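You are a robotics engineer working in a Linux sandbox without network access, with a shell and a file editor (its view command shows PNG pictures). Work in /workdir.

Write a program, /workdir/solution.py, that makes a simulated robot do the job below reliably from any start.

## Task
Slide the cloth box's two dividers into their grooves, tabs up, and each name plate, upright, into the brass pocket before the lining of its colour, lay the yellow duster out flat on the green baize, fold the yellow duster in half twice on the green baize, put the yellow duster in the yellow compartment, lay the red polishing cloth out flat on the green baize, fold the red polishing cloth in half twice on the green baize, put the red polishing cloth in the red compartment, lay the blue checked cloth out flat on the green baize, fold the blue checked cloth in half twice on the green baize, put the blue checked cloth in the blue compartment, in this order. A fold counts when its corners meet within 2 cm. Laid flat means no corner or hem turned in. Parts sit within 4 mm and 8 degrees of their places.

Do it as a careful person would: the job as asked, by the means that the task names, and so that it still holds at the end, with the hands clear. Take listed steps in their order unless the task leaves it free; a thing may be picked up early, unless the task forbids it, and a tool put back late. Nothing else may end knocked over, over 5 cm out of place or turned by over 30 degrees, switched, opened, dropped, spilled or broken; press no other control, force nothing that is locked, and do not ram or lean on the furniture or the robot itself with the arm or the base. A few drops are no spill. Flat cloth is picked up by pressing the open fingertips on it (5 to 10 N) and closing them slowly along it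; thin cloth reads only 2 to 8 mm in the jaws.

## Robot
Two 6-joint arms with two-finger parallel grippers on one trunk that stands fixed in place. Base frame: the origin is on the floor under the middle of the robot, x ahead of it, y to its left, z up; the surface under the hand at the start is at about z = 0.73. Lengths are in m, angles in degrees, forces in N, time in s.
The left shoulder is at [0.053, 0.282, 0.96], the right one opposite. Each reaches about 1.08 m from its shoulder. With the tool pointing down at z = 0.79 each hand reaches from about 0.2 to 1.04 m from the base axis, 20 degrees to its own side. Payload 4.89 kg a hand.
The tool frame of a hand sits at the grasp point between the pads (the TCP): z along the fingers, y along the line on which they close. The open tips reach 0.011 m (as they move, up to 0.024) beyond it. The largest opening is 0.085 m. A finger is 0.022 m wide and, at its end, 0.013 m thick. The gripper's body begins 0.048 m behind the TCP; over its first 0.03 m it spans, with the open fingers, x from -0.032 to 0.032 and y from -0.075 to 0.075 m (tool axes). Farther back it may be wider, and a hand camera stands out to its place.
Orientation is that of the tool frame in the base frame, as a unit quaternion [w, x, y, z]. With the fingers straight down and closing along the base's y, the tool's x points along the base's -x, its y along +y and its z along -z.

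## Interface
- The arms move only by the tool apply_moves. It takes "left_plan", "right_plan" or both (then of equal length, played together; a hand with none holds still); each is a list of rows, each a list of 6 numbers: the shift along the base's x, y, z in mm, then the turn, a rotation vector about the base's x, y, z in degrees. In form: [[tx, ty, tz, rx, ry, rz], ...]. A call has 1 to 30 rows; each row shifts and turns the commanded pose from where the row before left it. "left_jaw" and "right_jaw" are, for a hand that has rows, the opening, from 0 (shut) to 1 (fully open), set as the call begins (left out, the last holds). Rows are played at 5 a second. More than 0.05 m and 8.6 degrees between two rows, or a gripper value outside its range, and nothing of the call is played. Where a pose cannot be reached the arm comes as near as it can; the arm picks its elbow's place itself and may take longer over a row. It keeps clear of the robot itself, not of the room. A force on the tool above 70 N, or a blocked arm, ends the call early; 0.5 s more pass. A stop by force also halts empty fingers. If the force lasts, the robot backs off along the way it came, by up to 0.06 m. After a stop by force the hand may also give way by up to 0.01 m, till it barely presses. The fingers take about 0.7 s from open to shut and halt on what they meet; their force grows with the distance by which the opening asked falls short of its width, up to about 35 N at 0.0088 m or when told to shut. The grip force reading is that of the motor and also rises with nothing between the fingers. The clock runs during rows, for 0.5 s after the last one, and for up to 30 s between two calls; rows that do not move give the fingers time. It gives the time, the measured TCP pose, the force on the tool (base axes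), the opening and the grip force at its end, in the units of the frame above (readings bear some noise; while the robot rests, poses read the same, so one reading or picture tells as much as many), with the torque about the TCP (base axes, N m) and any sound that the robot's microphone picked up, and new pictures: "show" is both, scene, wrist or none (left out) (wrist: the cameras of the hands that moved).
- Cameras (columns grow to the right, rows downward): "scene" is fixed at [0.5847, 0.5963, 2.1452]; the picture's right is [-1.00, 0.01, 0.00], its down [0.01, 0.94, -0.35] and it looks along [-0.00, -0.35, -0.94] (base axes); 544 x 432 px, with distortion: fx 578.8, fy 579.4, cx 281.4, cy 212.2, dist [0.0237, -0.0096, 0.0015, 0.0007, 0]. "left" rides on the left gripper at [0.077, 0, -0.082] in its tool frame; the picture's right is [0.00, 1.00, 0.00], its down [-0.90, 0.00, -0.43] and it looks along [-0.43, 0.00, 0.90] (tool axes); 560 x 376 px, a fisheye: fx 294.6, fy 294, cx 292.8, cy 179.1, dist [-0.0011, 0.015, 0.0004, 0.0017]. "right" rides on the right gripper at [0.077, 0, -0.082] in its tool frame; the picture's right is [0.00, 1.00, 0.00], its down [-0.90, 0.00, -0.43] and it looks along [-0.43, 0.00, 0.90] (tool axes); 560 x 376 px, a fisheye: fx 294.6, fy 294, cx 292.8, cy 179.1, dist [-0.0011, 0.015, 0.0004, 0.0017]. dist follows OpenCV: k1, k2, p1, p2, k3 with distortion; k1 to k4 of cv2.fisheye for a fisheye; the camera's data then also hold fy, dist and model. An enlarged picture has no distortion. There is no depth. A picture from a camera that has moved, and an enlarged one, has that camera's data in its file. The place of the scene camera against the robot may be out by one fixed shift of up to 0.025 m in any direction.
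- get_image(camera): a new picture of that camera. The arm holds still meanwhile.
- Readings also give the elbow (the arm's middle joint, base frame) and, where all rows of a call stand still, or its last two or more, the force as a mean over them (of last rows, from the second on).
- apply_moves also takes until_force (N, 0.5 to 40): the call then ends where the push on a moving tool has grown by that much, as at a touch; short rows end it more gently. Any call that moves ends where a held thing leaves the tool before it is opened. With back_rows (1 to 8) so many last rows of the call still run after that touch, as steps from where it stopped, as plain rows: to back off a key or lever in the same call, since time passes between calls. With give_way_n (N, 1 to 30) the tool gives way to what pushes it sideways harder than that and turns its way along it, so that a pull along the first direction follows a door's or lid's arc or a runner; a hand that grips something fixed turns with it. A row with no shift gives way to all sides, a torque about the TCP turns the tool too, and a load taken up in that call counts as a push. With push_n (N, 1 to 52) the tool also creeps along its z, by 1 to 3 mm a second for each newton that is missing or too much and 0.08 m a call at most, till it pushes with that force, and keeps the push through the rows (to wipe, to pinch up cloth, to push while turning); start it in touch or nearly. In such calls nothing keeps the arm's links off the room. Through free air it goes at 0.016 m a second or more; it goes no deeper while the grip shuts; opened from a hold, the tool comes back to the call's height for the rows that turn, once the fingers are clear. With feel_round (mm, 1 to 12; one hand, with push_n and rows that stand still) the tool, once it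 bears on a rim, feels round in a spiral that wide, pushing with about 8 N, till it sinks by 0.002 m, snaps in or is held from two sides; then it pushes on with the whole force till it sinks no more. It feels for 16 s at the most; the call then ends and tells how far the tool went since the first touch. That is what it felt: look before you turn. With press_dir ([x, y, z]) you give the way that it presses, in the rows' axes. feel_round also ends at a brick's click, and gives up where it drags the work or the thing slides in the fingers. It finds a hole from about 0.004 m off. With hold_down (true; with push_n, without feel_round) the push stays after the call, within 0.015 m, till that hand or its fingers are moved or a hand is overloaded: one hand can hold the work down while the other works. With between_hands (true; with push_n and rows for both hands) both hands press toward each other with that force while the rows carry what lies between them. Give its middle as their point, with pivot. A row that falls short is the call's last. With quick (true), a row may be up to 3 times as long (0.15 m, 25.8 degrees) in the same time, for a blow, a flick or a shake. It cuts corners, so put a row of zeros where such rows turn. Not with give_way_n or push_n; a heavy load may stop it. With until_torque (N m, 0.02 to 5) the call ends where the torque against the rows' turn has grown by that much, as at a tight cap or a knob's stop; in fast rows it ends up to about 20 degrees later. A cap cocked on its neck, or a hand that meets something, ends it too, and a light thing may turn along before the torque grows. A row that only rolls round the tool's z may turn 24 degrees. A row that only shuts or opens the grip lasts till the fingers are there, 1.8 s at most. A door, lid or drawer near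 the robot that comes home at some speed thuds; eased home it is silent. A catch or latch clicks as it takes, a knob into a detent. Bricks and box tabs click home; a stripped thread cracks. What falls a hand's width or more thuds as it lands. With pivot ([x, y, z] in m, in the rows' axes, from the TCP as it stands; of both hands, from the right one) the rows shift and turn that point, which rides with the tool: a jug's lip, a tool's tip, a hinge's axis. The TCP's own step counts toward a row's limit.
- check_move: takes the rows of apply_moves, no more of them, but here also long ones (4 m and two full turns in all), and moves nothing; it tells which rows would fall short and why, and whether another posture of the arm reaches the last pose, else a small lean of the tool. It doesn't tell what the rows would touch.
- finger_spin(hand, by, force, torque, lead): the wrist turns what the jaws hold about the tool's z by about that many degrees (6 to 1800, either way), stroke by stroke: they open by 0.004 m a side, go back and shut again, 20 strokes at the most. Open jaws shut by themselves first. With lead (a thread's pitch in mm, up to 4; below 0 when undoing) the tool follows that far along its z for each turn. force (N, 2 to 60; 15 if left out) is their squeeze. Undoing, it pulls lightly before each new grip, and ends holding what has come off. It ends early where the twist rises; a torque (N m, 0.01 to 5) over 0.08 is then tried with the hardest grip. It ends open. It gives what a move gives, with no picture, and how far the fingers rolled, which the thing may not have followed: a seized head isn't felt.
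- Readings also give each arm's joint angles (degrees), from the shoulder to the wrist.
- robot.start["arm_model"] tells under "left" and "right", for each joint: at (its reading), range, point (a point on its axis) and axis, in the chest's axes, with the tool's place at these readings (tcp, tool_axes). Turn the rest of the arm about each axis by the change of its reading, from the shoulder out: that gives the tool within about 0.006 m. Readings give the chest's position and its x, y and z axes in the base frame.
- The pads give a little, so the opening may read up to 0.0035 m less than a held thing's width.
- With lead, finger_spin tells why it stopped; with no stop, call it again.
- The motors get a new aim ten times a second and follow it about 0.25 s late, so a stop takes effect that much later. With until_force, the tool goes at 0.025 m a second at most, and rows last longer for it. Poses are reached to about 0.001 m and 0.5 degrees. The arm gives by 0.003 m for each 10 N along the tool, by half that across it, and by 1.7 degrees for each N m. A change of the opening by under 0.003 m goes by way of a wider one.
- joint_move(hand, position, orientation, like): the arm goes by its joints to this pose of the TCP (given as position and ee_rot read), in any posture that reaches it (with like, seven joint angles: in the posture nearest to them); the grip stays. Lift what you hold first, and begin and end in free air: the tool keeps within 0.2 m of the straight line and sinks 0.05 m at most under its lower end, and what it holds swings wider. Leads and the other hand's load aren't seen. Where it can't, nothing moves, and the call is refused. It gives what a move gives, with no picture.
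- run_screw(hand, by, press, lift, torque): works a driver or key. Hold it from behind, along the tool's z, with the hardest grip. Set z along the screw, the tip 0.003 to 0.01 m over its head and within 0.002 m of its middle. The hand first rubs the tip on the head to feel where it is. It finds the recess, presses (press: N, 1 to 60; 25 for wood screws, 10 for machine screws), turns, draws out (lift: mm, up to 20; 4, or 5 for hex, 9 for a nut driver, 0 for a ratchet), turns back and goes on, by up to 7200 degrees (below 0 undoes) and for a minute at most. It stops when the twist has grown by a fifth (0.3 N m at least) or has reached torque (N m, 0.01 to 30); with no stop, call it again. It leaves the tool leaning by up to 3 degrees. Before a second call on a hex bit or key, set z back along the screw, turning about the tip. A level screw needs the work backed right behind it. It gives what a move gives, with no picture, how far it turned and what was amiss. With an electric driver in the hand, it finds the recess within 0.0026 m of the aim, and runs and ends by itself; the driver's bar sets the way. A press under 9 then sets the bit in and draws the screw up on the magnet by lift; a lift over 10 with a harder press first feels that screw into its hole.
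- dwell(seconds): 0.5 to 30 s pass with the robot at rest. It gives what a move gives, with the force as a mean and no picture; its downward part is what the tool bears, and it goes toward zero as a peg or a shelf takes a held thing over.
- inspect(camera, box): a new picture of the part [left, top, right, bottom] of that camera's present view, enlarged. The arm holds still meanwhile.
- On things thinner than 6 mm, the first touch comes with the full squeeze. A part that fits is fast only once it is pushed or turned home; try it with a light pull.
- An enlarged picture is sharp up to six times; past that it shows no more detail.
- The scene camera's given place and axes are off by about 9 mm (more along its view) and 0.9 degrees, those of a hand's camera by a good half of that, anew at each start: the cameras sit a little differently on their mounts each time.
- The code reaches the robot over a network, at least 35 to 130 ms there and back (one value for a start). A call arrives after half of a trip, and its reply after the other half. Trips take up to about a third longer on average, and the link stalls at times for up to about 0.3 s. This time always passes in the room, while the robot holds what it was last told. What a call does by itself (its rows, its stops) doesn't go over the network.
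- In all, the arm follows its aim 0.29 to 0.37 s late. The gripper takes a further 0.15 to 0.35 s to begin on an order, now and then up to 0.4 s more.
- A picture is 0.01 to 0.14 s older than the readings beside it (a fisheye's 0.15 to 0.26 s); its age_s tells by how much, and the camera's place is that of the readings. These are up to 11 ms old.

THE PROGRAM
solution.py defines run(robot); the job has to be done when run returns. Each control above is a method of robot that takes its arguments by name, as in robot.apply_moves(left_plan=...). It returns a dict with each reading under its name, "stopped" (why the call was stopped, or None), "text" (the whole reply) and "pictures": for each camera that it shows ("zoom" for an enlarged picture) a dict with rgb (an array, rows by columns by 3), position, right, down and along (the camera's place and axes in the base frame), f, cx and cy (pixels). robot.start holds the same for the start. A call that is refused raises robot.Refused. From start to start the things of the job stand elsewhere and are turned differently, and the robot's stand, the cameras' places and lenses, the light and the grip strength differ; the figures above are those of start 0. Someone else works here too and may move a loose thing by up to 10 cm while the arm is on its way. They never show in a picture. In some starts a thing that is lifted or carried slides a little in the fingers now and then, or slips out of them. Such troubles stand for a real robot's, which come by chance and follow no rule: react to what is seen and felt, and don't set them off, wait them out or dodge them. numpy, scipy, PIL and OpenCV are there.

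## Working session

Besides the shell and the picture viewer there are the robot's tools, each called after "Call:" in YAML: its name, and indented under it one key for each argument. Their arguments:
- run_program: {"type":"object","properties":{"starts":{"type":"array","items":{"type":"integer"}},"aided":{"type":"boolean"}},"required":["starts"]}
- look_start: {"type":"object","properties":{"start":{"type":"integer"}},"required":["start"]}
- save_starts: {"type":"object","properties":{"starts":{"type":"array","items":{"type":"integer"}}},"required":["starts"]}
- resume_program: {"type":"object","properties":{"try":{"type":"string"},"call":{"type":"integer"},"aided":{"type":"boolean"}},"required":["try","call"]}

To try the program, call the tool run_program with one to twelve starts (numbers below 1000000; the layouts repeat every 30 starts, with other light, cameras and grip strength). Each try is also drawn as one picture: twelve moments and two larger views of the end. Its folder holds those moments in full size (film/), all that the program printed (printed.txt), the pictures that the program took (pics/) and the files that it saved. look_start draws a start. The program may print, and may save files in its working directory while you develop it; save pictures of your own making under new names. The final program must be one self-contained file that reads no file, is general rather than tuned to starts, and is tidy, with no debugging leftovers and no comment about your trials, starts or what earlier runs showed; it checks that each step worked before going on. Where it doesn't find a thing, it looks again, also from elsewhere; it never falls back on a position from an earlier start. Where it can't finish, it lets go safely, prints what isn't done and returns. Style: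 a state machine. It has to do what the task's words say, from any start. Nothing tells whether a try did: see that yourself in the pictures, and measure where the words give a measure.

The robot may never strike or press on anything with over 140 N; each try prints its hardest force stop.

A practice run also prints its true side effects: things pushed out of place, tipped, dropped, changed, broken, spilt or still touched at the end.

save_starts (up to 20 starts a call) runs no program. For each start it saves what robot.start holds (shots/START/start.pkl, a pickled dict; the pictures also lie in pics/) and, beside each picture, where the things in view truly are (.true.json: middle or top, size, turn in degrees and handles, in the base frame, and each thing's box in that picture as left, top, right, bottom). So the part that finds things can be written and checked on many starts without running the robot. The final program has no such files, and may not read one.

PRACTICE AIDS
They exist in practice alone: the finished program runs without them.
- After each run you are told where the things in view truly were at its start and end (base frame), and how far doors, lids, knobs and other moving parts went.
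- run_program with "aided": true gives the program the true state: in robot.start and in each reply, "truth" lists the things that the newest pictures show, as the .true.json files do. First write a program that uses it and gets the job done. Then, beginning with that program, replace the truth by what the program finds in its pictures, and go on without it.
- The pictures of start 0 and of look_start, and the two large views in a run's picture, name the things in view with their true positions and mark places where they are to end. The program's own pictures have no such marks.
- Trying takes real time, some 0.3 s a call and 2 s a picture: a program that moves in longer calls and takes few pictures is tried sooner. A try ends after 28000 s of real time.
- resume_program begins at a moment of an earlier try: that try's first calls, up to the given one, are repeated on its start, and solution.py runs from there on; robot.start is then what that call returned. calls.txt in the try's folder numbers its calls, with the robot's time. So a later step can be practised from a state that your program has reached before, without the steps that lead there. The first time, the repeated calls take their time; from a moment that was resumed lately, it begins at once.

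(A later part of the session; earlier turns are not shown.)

View /workdir/v/a.png

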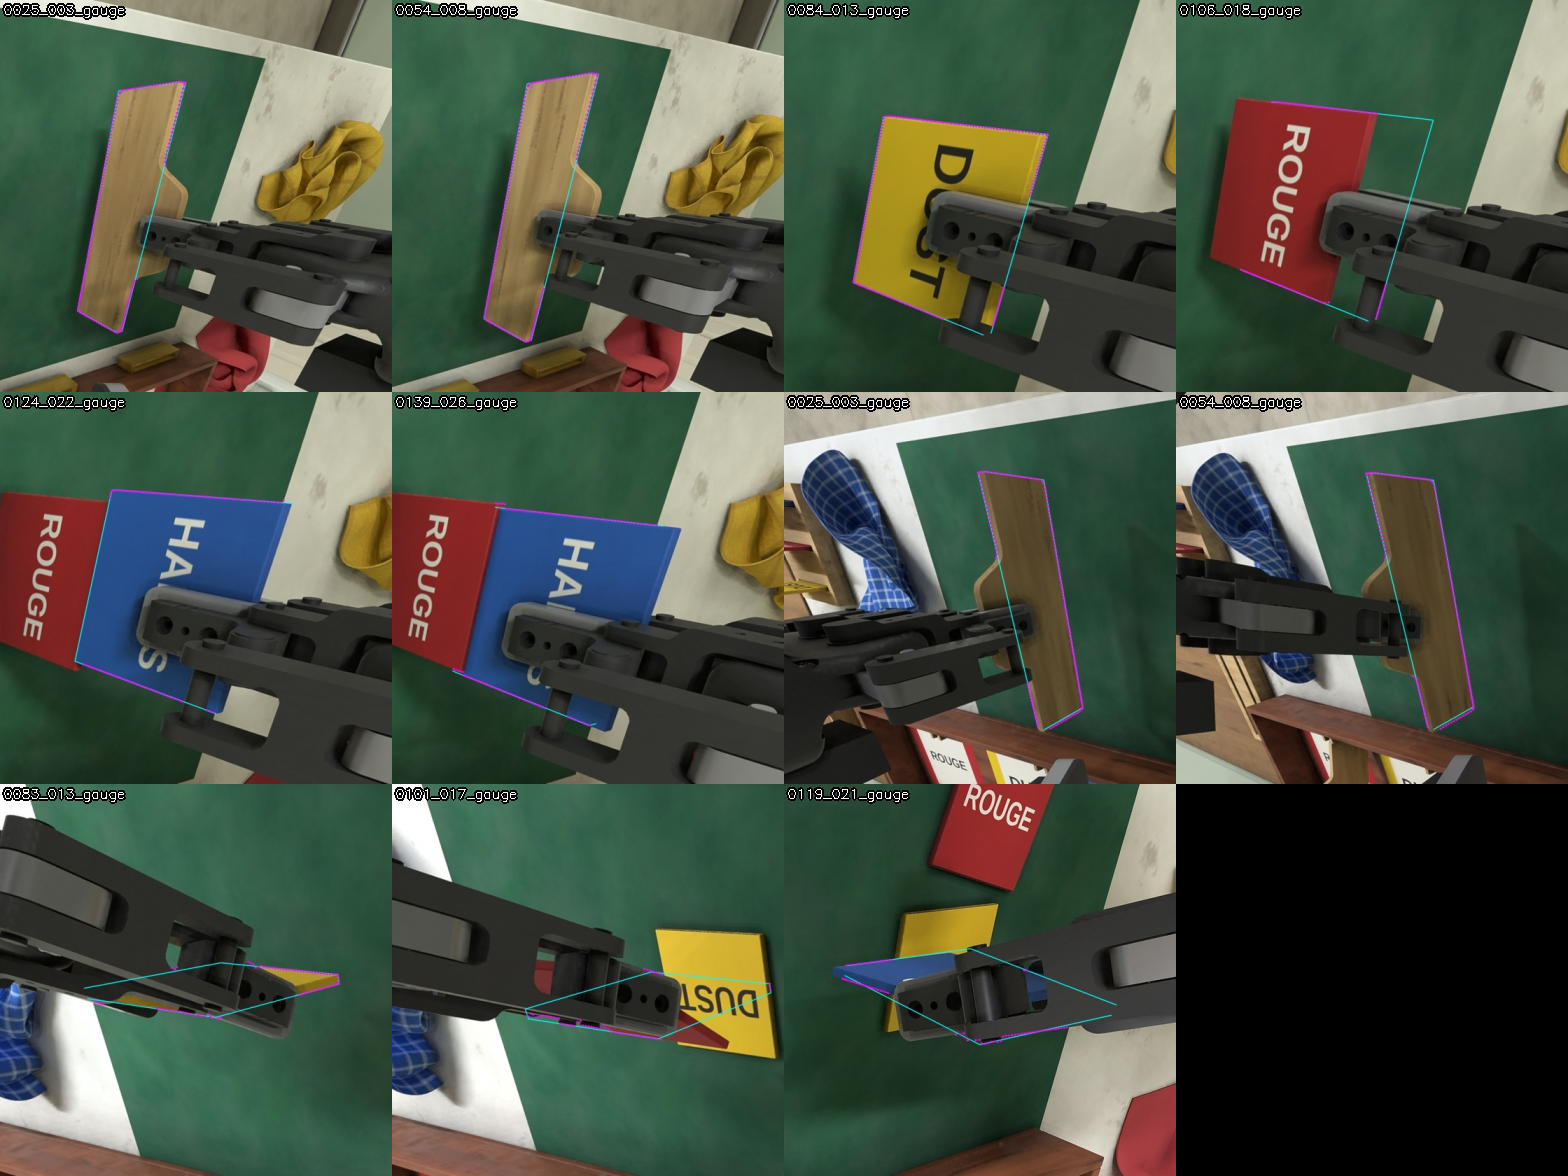

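```bash
cd /workdir && grep -l "left the tool" runs/*/log.txt; grep -h "left the tool" runs/*/log.txt | cut -c1-330 | head -30; cat runs/024_start3/printed.txt | head; cat dev/t_g.py; ls dev/cal
```

```text
runs/015_start2/log.txt
runs/015_start4/log.txt
runs/017_start0/log.txt
runs/017_start2/log.txt
runs/017_start26/log.txt
runs/017_start5/log.txt
runs/017_start6/log.txt
runs/017_start7/log.txt
runs/017_start9/log.txt
runs/018_start3/log.txt
runs/018_start5/log.txt
runs/018_start7/log.txt
runs/019_start2/log.txt
runs/019_start26/log.txt
runs/020_start0/log.txt
runs/020_start1/log.txt
runs/020_start19/log.txt
runs/020_start2/log.txt
runs/020_start26/log.txt
runs/020_start3/log.txt
runs/020_start4/log.txt
runs/020_start6/log.txt
runs/020_start7/log.txt
runs/020_start8/log.txt
runs/020_start9/log.txt
runs/021_start19/log.txt
runs/023_start26/log.txt
runs/023_start9/log.txt
[c31 t58 r117]   mv  L12 [0.4553 0.0474 1.0397] F[0.6, 0.5, -0.3] w1.4 R12 [ 0.4543 -0.1652  1.045 ] F[1.1, -0.5, 0.0] w0.2  ['stopped in row 12 (right hand): the held thing left the tool; the commanded pose is now the measured one']
[c219 t343 r726]   mv  L18 [0.3982 0.1965 0.7936] F[1.0, 2.2, -1.2] w2.4 R18 [0.6186 0.2039 0.7914] F[1.2, -0.1, -1.7] w0.0  ['stopped in row 4 (right hand): the held thing left the tool; the commanded pose is now the measured one']
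[c11 t18 r39]   mv  L2 [0.604  0.2713 0.8058] F[-0.1, -0.2, -0.4] w0.1  ['stopped in row 2 (left hand): the held thing left the tool; the commanded pose is now the measured one']
[c330 t476 r1158]   mv  L2 [ 0.455  -0.0976  0.7577] F[1.0, -0.5, 1.0] w9.6 R2 [ 0.464  -0.2006  0.7569] F[-1.0, 0.2, 1.7] w11.1 {'push_n': 7} ['stopped in row 2 (right hand): the held thing left the tool; the commanded pose is now the measured one']
[c107 t188 r521]   mv  L2 [ 0.6644 -0.1459  0.7559] F[-0.2, 1.2, 1.6] w22.2 R2 [ 0.4325 -0.1429  0.7557] F[0.1, 0.3, 0.8] w20.4 {'push_n': 7} ['stopped in row 2 (left hand): the held thing left the tool; the commanded pose is now the measured one']
[c209 t298 r827]   mv  L5 [ 0.4931 -0.2085  0.7772] F[1.2, 0.0, -0.5] w0.3 R5 [ 0.5418 -0.418   0.7769] F[-0.7, 0.0, 0.2] w2.9  ['stopped in row 3 (left hand): the held thing left the tool; the commanded pose is now the measured one']
[c136 t229 r559]   mv  L20 [0.4076 0.2201 1.044 ] F[0.0, -0.3, 0.2] w2.1 R20 [ 0.406  -0.0401  1.0441] F[-0.5, 0.2, -0.4] w0.1 {'until_force': 2} ['stopped in row 6 (right hand): the held thing left the tool; the commanded pose is now the measured one']
[c33 t51 r62]   mv  L2 [0.5319 0.1635 0.7883] F[0.4, -0.4, 0.7] w0.2  ['stopped in row 2 (left hand): the held thing left the tool; the commanded pose is now the measured one']
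[c156 t276 r607]   mv  L14 [0.6199 0.0656 0.7573] F[-1.6, 0.4, 1.9] w2.5 R14 [ 0.6189 -0.1856  0.757 ] F[-0.5, 0.3, 0.7] w0.0  ['stopped in row 14 (right hand): the held thing left the tool; the commanded pose is now the measured one']
[c170 t297 r647]   mv  L20 [0.4066 0.0682 1.0448] F[0.2, 0.1, 1.2] w0.8 R20 [ 0.4046 -0.1851  1.0442] F[0.0, -0.1, -0.2] w2.6 {'until_force': 2} ['stopped in row 6 (left hand): the held thing left the tool; the commanded pose is now the measured one']
[c88 t146 r310]   mv  L14 [0.7483 0.1676 0.7582] F[-0.2, 0.3, -0.2] w2.8 R14 [ 0.75   -0.0843  0.7565] F[0.4, -0.4, 0.6] w0.4  ['stopped in row 14 (right hand): the held thing left the tool; the commanded pose is now the measured one']
[c57 t89 r176]   mv  L5 [ 0.5354 -0.0275  0.884 ] F[2.4, 0.3, -1.6] w2.5 R5 [ 0.5476 -0.1319  0.8843] F[1.8, -0.2, -2.0] w1.0  ['stopped in row 5 (right hand): the held thing left the tool; the commanded pose is now the measured one']
[c166 t279 r606]   mv  L5 [0.4493 0.117  0.7758] F[0.8, -1.1, -1.6] w0.3 R5 [0.6724 0.0839 0.7734] F[2.5, -0.6, -2.5] w2.8  ['stopped in row 3 (left hand): the held thing left the tool; the commanded pose is now the measured one']
[c11 t18 r34]   mv  L2 [0.4229 0.6187 0.7814] F[0.9, 0.6, -1.3] w0.0  ['stopped in row 2 (left hand): the held thing left the tool; the commanded pose is now the measured one']
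[c22 t41 r107]   mv  L5 [0.4862 0.1279 0.81  ] F[1.2, -0.5, -0.6] w0.0 R5 [0.5461 0.0071 0.8086] F[1.8, -0.4, -0.9] w2.4  ['stopped in row 4 (left hand): the held thing left the tool; the commanded pose is now the measured one']
[c174 t283 r776]   mv  L3 [0.6184 0.0382 0.7822] F[0.3, -0.5, -0.2] w1.8 R3 [0.7241 0.0296 0.7839] F[0.4, -0.7, -0.9] w0.3  ['stopped in row 3 (right hand): the held thing left the tool; the commanded pose is now the measured one']
[c213 t330 r887]   mv  L2 [0.5805 0.049  0.7762] F[0.1, -0.5, -0.3] T[-0.02, 0.03, -0.02] w0.2  ['stopped in row 2 (left hand): the held thing left the tool; the commanded pose is now the measured one']
[c72 t113 r288]   mv  L2 [ 0.5764 -0.1371  0.7727] F[0.1, 0.0, -0.3] T[0.01, 0.04, 0.01] w55.7 R2 [ 0.5705 -0.3743  0.7739] F[0.2, -0.6, -0.5] T[-0.01, 0.05, 0.0] w56.2  ['stopped in row 2 (right hand): the held thing left the tool; the commanded pose is now the measured one']
[c11 t18 r53]   mv  L2 [0.6107 0.2739 0.7941] F[0.0, -0.7, 0.1] T[0.02, 0.01, 0.0] w0.1  ['stopped in row 2 (left hand): the held thing left the tool; the commanded pose is now the measured one']
[c202 t351 r962]   mv  L2 [0.6163 0.003  0.7553] F[-0.3, 0.4, 1.5] T[-0.01, -0.02, 0.0] w8.7 R2 [ 0.6104 -0.2138  0.7553] F[-0.3, -0.8, 0.9] T[-0.02, 0.0, 0.0] w10.4 {'push_n': 7} ['stopped in row 2 (right hand): the held thing left the tool; the commanded pose is now the measured one']
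[c319 t489 r1237]   mv  L30 [ 0.6008 -0.1417  0.7968] F[-1.0, 0.0, -0.2] T[-0.02, 0.01, 0.01] w0.1 R30 [ 0.7271 -0.1492  0.7955] F[0.6, -0.1, -0.4] T[-0.05, 0.03, 0.0] w2.0  ['stopped in row 25 (left hand): the held thing left the tool; the commanded pose is now the measured one']
[c120 t178 r573]   mv  L2 [0.5093 0.057  0.7571] F[-0.6, 0.4, 1.2] T[0.01, -0.02, -0.02] w10.7 R2 [0.6377 0.0381 0.7558] F[-0.5, 0.2, 0.8] T[-0.03, -0.02, -0.01] w12.2 {'push_n': 7} ['stopped in row 2 (left hand): the held thing left the tool; the commanded pose is now the measured one']
[c159 t264 r817]   mv  L30 [ 0.5087 -0.2405  0.8252] F[-0.5, -0.1, 0.4] T[0.01, 0.03, 0.0] w0.4 R30 [ 0.6252 -0.236   0.8229] F[-0.2, 0.0, -0.4] T[-0.02, -0.02, 0.02] w3.4  ['stopped in row 29 (left hand): the held thing left the tool; the commanded pose is now the measured one']
[c232 t385 r1123]   mv  L2 [0.4611 0.4484 0.7554] F[0.6, 0.9, -0.5] T[0.02, -0.02, -0.02] w22.6 R2 [0.4668 0.2154 0.7552] F[-0.7, -1.2, 0.6] T[-0.02, -0.03, -0.01] w22.2 {'push_n': 7} ['stopped in row 2 (left hand): the held thing left the tool; the commanded pose is now the measured one']
[c143 t253 r813]   mv  L17 [0.4797 0.1869 0.8359] F[-1.6, 0.3, 0.3] T[0.06, -0.05, 0.07] w0.2 R17 [0.4937 0.0049 0.8369] F[-0.5, 0.7, -0.1] T[-0.05, -0.05, 0.02] w2.1  ['stopped in row 13 (left hand): the held thing left the tool; the commanded pose is now the measured one']
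[c10 t14 r24]   mv  L2 [0.5323 0.1628 0.7582] F[0.3, -0.4, 1.2] T[0.03, 0.0, 0.03] w0.0 {'push_n': 7} ['stopped in row 1 (left hand): the held thing left the tool; the commanded pose is now the measured one']
[c22 t34 r66]   mv  L2 [0.5533 0.1534 0.7995] F[0.6, -0.3, 0.3] T[-0.01, 0.03, -0.03] w0.0  ['stopped in row 2 (left hand): the held thing left the tool; the commanded pose is now the measured one']
[c35 t66 r199]   mv  L5 [0.6264 0.2119 0.777 ] F[1.3, 0.1, -2.1] T[-0.04, 0.09, 0.02] w0.0 R5 [0.537  0.0063 0.7768] F[1.7, -0.3, -2.2] T[0.01, 0.14, -0.02] w2.0  ['stopped in row 3 (left hand): the held thing left the tool; the commanded pose is now the measured one']
[c64 t112 r302]   mv  L2 [0.6397 0.157  0.7546] F[-1.0, 0.8, -0.8] T[-0.01, 0.0, 0.0] w45.8 R2 [ 0.6399 -0.083   0.7548] F[0.1, 0.3, 2.2] T[0.0, -0.01, -0.03] w33.5 {'push_n': 7} ['stopped in row 2 (left hand): the held thing left the tool; the commanded pose is now the measured one']
[c94 t153 r444]   mv  L13 [0.7168 0.1019 0.8092] F[0.0, -0.4, 0.1] T[0.02, -0.01, 0.0] w3.1 R13 [ 0.6201 -0.0401  0.8104] F[-0.6, 0.3, 0.2] T[-0.02, -0.01, 0.0] w0.1  ['stopped in row 10 (right hand): the held thing left the tool; the commanded pose is now the measured one']
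import sys,pickle,time; sys.path[:0]=['/workdir/dev','/workdir']
from fake import *; from dbg import _S
for n in range(30):
    body,table,T=make(n); body.obstacles.clear(); box=Box(body,table); c=T['yellow compartment']['top']; box.put(Pose.flat(c[0],c[1],0.73,T['cloth box']['yaw']))
    sb=SlottedBlock(body,table); t=T.get('slotted block',{'centre':table.at(0.2,-0.44),'yaw':-90}); sb.place=Pose.flat(*t['centre'][:2],0.73,t['yaw']+90); sb.stock([], [divider('divider 1'),divider('divider 2')])
    pb=PlateBlock(body,table); t=T['plate block']; pb.parts=dict(zip([plate(c) for c in ('blue','red','yellow')],pb.slots)); pb.put(Pose.flat(*t['centre'][:2],0.73,t['yaw']))
    out=[]; t0=time.time()
    for b in (sb,pb):
        for k,(part,slot) in enumerate(list(b.parts.items())):
            f=Fitter(body,table,box,part)
            try:
                g=f.choose(b.place*slot,[box.grooves[k]] if b is sb else [box.pockets[part.colour]])
                out.append(f"{g.hand[0]}{'E' if g.width>0.01 else 'F'}{np.linalg.norm(swing_and_twist(g.tool.r)[0]):3.0f} d{(part.height-g.tool([0,0,tip_reach(g.width)])[2])*1000:.0f}")
                box.parts[part]=g.seat; del b.parts[part]; box.put(box.place)
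            except Trouble as e: out.append('XXXX')
    print(n,out,round(time.time()-t0,1))
0.pkl
1.pkl
19.pkl
2.pkl
26.pkl
3.pkl
4.pkl
5.pkl
6.pkl
7.pkl
8.pkl
9.pkl
gains.pkl
```

```bash
cd /workdir && for s in 26 9; do grep -B14 -A3 "left the tool" runs/023_start$s/log.txt | cut -c1-250; echo; done; ls runs/023_start26/dbg runs/023_start9/dbg
```

```text
[c142 t163 r349]   mv  R6 [ 0.7394 -0.1564  0.8367] F[0.38, 0.19, -0.67] T[0.04, -0.01, 0.04] w4.1 errr[-0.3 -0.2 -0.4]  
[c143 t164 r350]   mv  R1 [ 0.7394 -0.1564  0.8368] F[-0.2, -0.7, -0.4] T[0.03, 0.01, 0.01] w4.1 errr[-0.3 -0.2 -0.3]  
[c144 t164 r351]   look right
[c145 t166 r353]   mv  R8 [ 0.7408 -0.1561  0.8278] F[-0.2, 1.2, -1.4] T[0.0, -0.01, -0.01] w4.1 {'until_force': 6} ["stopped in row 5 (right hand): the force on the tool changed by as much as was asked; the commanded pose now lies on the row's line,
[c146 t167 r354]   mv  R2 [ 0.7404 -0.1558  0.828 ] F[0.43, 0.0, -0.37] T[-0.04, -0.02, -0.01] w4.1  
[c146 t167 r354] inserted red name plate 0.017925573103473313 [ 0.43  0.   -0.37] [0.0007 0.0004 0.0179]
[c147 t167 r355]   look right
[c148 t169 r356]   mv  R4 [ 0.7403 -0.156   0.8682] F[0.3, -0.4, 0.2] T[-0.04, -0.01, 0.04] w4.1  
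[c149 t172 r358]   mv  R14 [ 0.5664 -0.2081  0.8515] F[-0.4, -0.6, -0.9] T[-0.04, 0.01, 0.02] w4.1 errr[0.4 0.7 0.4]  
[c150 t174 r360]   mv  L5 [ 0.5657 -0.0153  0.8904] F[1.15, -2.13, -0.01] T[0.01, 0.0, -0.02] w85.2 errl[ 1.3 -0.2 -0.4] {'quick': True} 
[c151 t174 r361]   look left
[c152 t174 r362]   look left
[c152 t174 r362] gauge [ 0.5368 -0.5005  5.8742 -0.0554 -0.9834  0.0276] [57.  3. 45.  3. 55. 50.] [57.  3. 70.  3. 56. 50.] ('off', [2.1, -2.4, -0.3], 0.3, 1)
[c153 t176 r364]   mv  L3 [0.4875 0.1819 0.9792] F[0.0, 0.1, 0.6] T[-0.04, -0.04, -0.01] w85.2 errl[ 0.1  2.3 -0.9] {'quick': True} 
[c154 t179 r366]   mv  R16 [ 0.7343 -0.1584  0.9097] F[1.47, 0.46, 1.22] T[0.02, -0.02, 0.03] w0.0 errr[-5.  -2.8 -1.2]  ['stopped in row 16 (right hand): the held thing left the tool; the commanded pose is now the measured one']
[c154 t179 r366] TROUBLE red name plate the right hand did not get where it was sent
[c155 t179 r367]   look scene
[c156 t181 r368]   mv  L1 [0.4877 0.1818 0.9796] F[0.02, -0.03, 0.12] T[0.0, 0.0, 0.02] w85.2 R1 [ 0.7343 -0.1586  0.9096] F[-0.11, -0.23, 0.13] T[-0.01, -0.02, -0.02] w85.3  

[c124 t146 r327] fit plate block True [ 0.2282  0.4435 -0.1223] 188.0 281.0 [ 0.494  -0.3794  0.7304] 80.47601675887684 ('off', [-1.0, 0.6, 0.4], -0.5, 0)
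[c124 t146 r327] stock {'red name plate': array([0., 1., 0.]), 'blue name plate': array([0., 0., 1.])}
[c124 t146 r327] grasp 5.02631419132965 right 0.004 (array([ 0., -0.,  0.]), -99.52398324112318) [0.     0.     0.0734]
[c125 t150 r329]   mv  R9 [ 0.4965 -0.377   0.8577] F[0.13, 0.57, 0.19] T[0.02, 0.0, -0.01] w22.1 errr[ 2.5  2.4 -0.1] {'quick': True} 
[c126 t152 r330]   mv  R10 [ 0.4952 -0.3784  0.8089] F[0.7, -0.6, 0.8] T[-0.01, -0.01, -0.02] w22.1 errr[1.2 1.  1.1] {'until_force': 5} 
[c127 t154 r332]   mv  R1 [ 0.4953 -0.3784  0.809 ] F[0.1, -0.12, 0.0] T[-0.03, 0.0, -0.03] w4.1  
[c128 t156 r333]   mv  R4 [ 0.4952 -0.379   0.8328] F[-0.7, 0.0, 0.3] T[-0.03, -0.01, 0.0] w4.1  
[c129 t157 r334]   mv  R3 [ 0.4935 -0.3781  0.9033] F[1.3, 0.3, -0.7] T[-0.02, 0.01, -0.01] w4.1 errr[-0.5  1.3  0.5]  
[c130 t160 r337]   mv  R15 [0.5691 0.0891 0.8494] F[0.1, 0.0, 0.5] T[0.02, 0.03, -0.01] w4.1 errr[ 1.7 -1.7  0.6]  
[c131 t162 r338]   mv  L5 [0.5643 0.2828 0.8958] F[0.9, -1.48, -0.18] T[-0.02, -0.02, -0.01] w85.3 errl[-0.1 -3.3  4.7] {'quick': True} 
[c132 t162 r340]   look left
[c133 t162 r341]   look left
[c133 t162 r341] gauge [-0.3055 -0.3029  1.5409  0.4407 -0.2422  0.3039] [58.  3. 45.  3. 57. 52.] [58.  3. 70.  3. 58. 52.] ('off', [-0.3, -0.6, -0.4], -0.4, 0)
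[c134 t164 r343]   mv  L3 [0.4839 0.4846 0.978 ] F[0.4, 0.3, 0.1] T[0.0, -0.01, -0.01] w85.3 errl[-3.5  3.8 -2.4] {'quick': True} 
[c135 t167 r345]   mv  R16 [0.6593 0.1054 0.9003] F[0.4, 1.4, -0.8] T[-0.01, 0.08, -0.01] w0.0 errr[-89.6 -13.9  -4.1]  ['heard: thud', 'stopped in row 10 (right hand): the held thing left the tool; the commanded pose is now the measured one']
[c135 t167 r345] TROUBLE red name plate the right hand did not get where it was sent
[c136 t167 r346]   look scene
[c137 t169 r347]   mv  L1 [0.4842 0.4847 0.9781] F[-0.21, -0.02, -0.21] T[0.01, 0.02, 0.0] w85.3 R1 [0.6589 0.1054 0.901 ] F[0.07, -0.04, -0.14] T[0.01, 0.01, 0.01] w85.0  

runs/023_start26/dbg:
0045_001_trouble.jpg
0082_002_trouble.jpg
0103_003_trouble.jpg
0115_004_block.jpg
0124_005_gauge.jpg
0127_006_hover.jpg
0130_007_mouth.jpg
0133_008_blocked.jpg
0138_009_gauge.jpg
0141_010_hover.jpg
0144_011_mouth.jpg
0147_012_blocked.jpg
0152_013_gauge.jpg
0155_014_trouble.jpg
0161_015_block.jpg
0170_016_gauge.jpg
0173_017_hover.jpg
0177_018_mouth.jpg
0180_019_blocked.jpg
0185_020_gauge.jpg
0188_021_hover.jpg
0192_022_mouth.jpg
0195_023_blocked.jpg
0200_024_gauge.jpg
0203_025_hover.jpg
0206_026_mouth.jpg
0209_027_blocked.jpg
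0218_028_end.jpg
0218_029_end.jpg

runs/023_start9/dbg:
0045_001_trouble.jpg
0082_002_trouble.jpg
0100_003_block.jpg
0109_004_gauge.jpg
0112_005_hover.jpg
0116_006_mouth.jpg
0124_007_block.jpg
0133_008_gauge.jpg
0136_009_trouble.jpg
0142_010_block.jpg
0151_011_gauge.jpg
0154_012_hover.jpg
0158_013_mouth.jpg
0161_014_blocked.jpg
0166_015_gauge.jpg
0169_016_hover.jpg
0173_017_mouth.jpg
0181_018_end.jpg
0181_019_end.jpg
```

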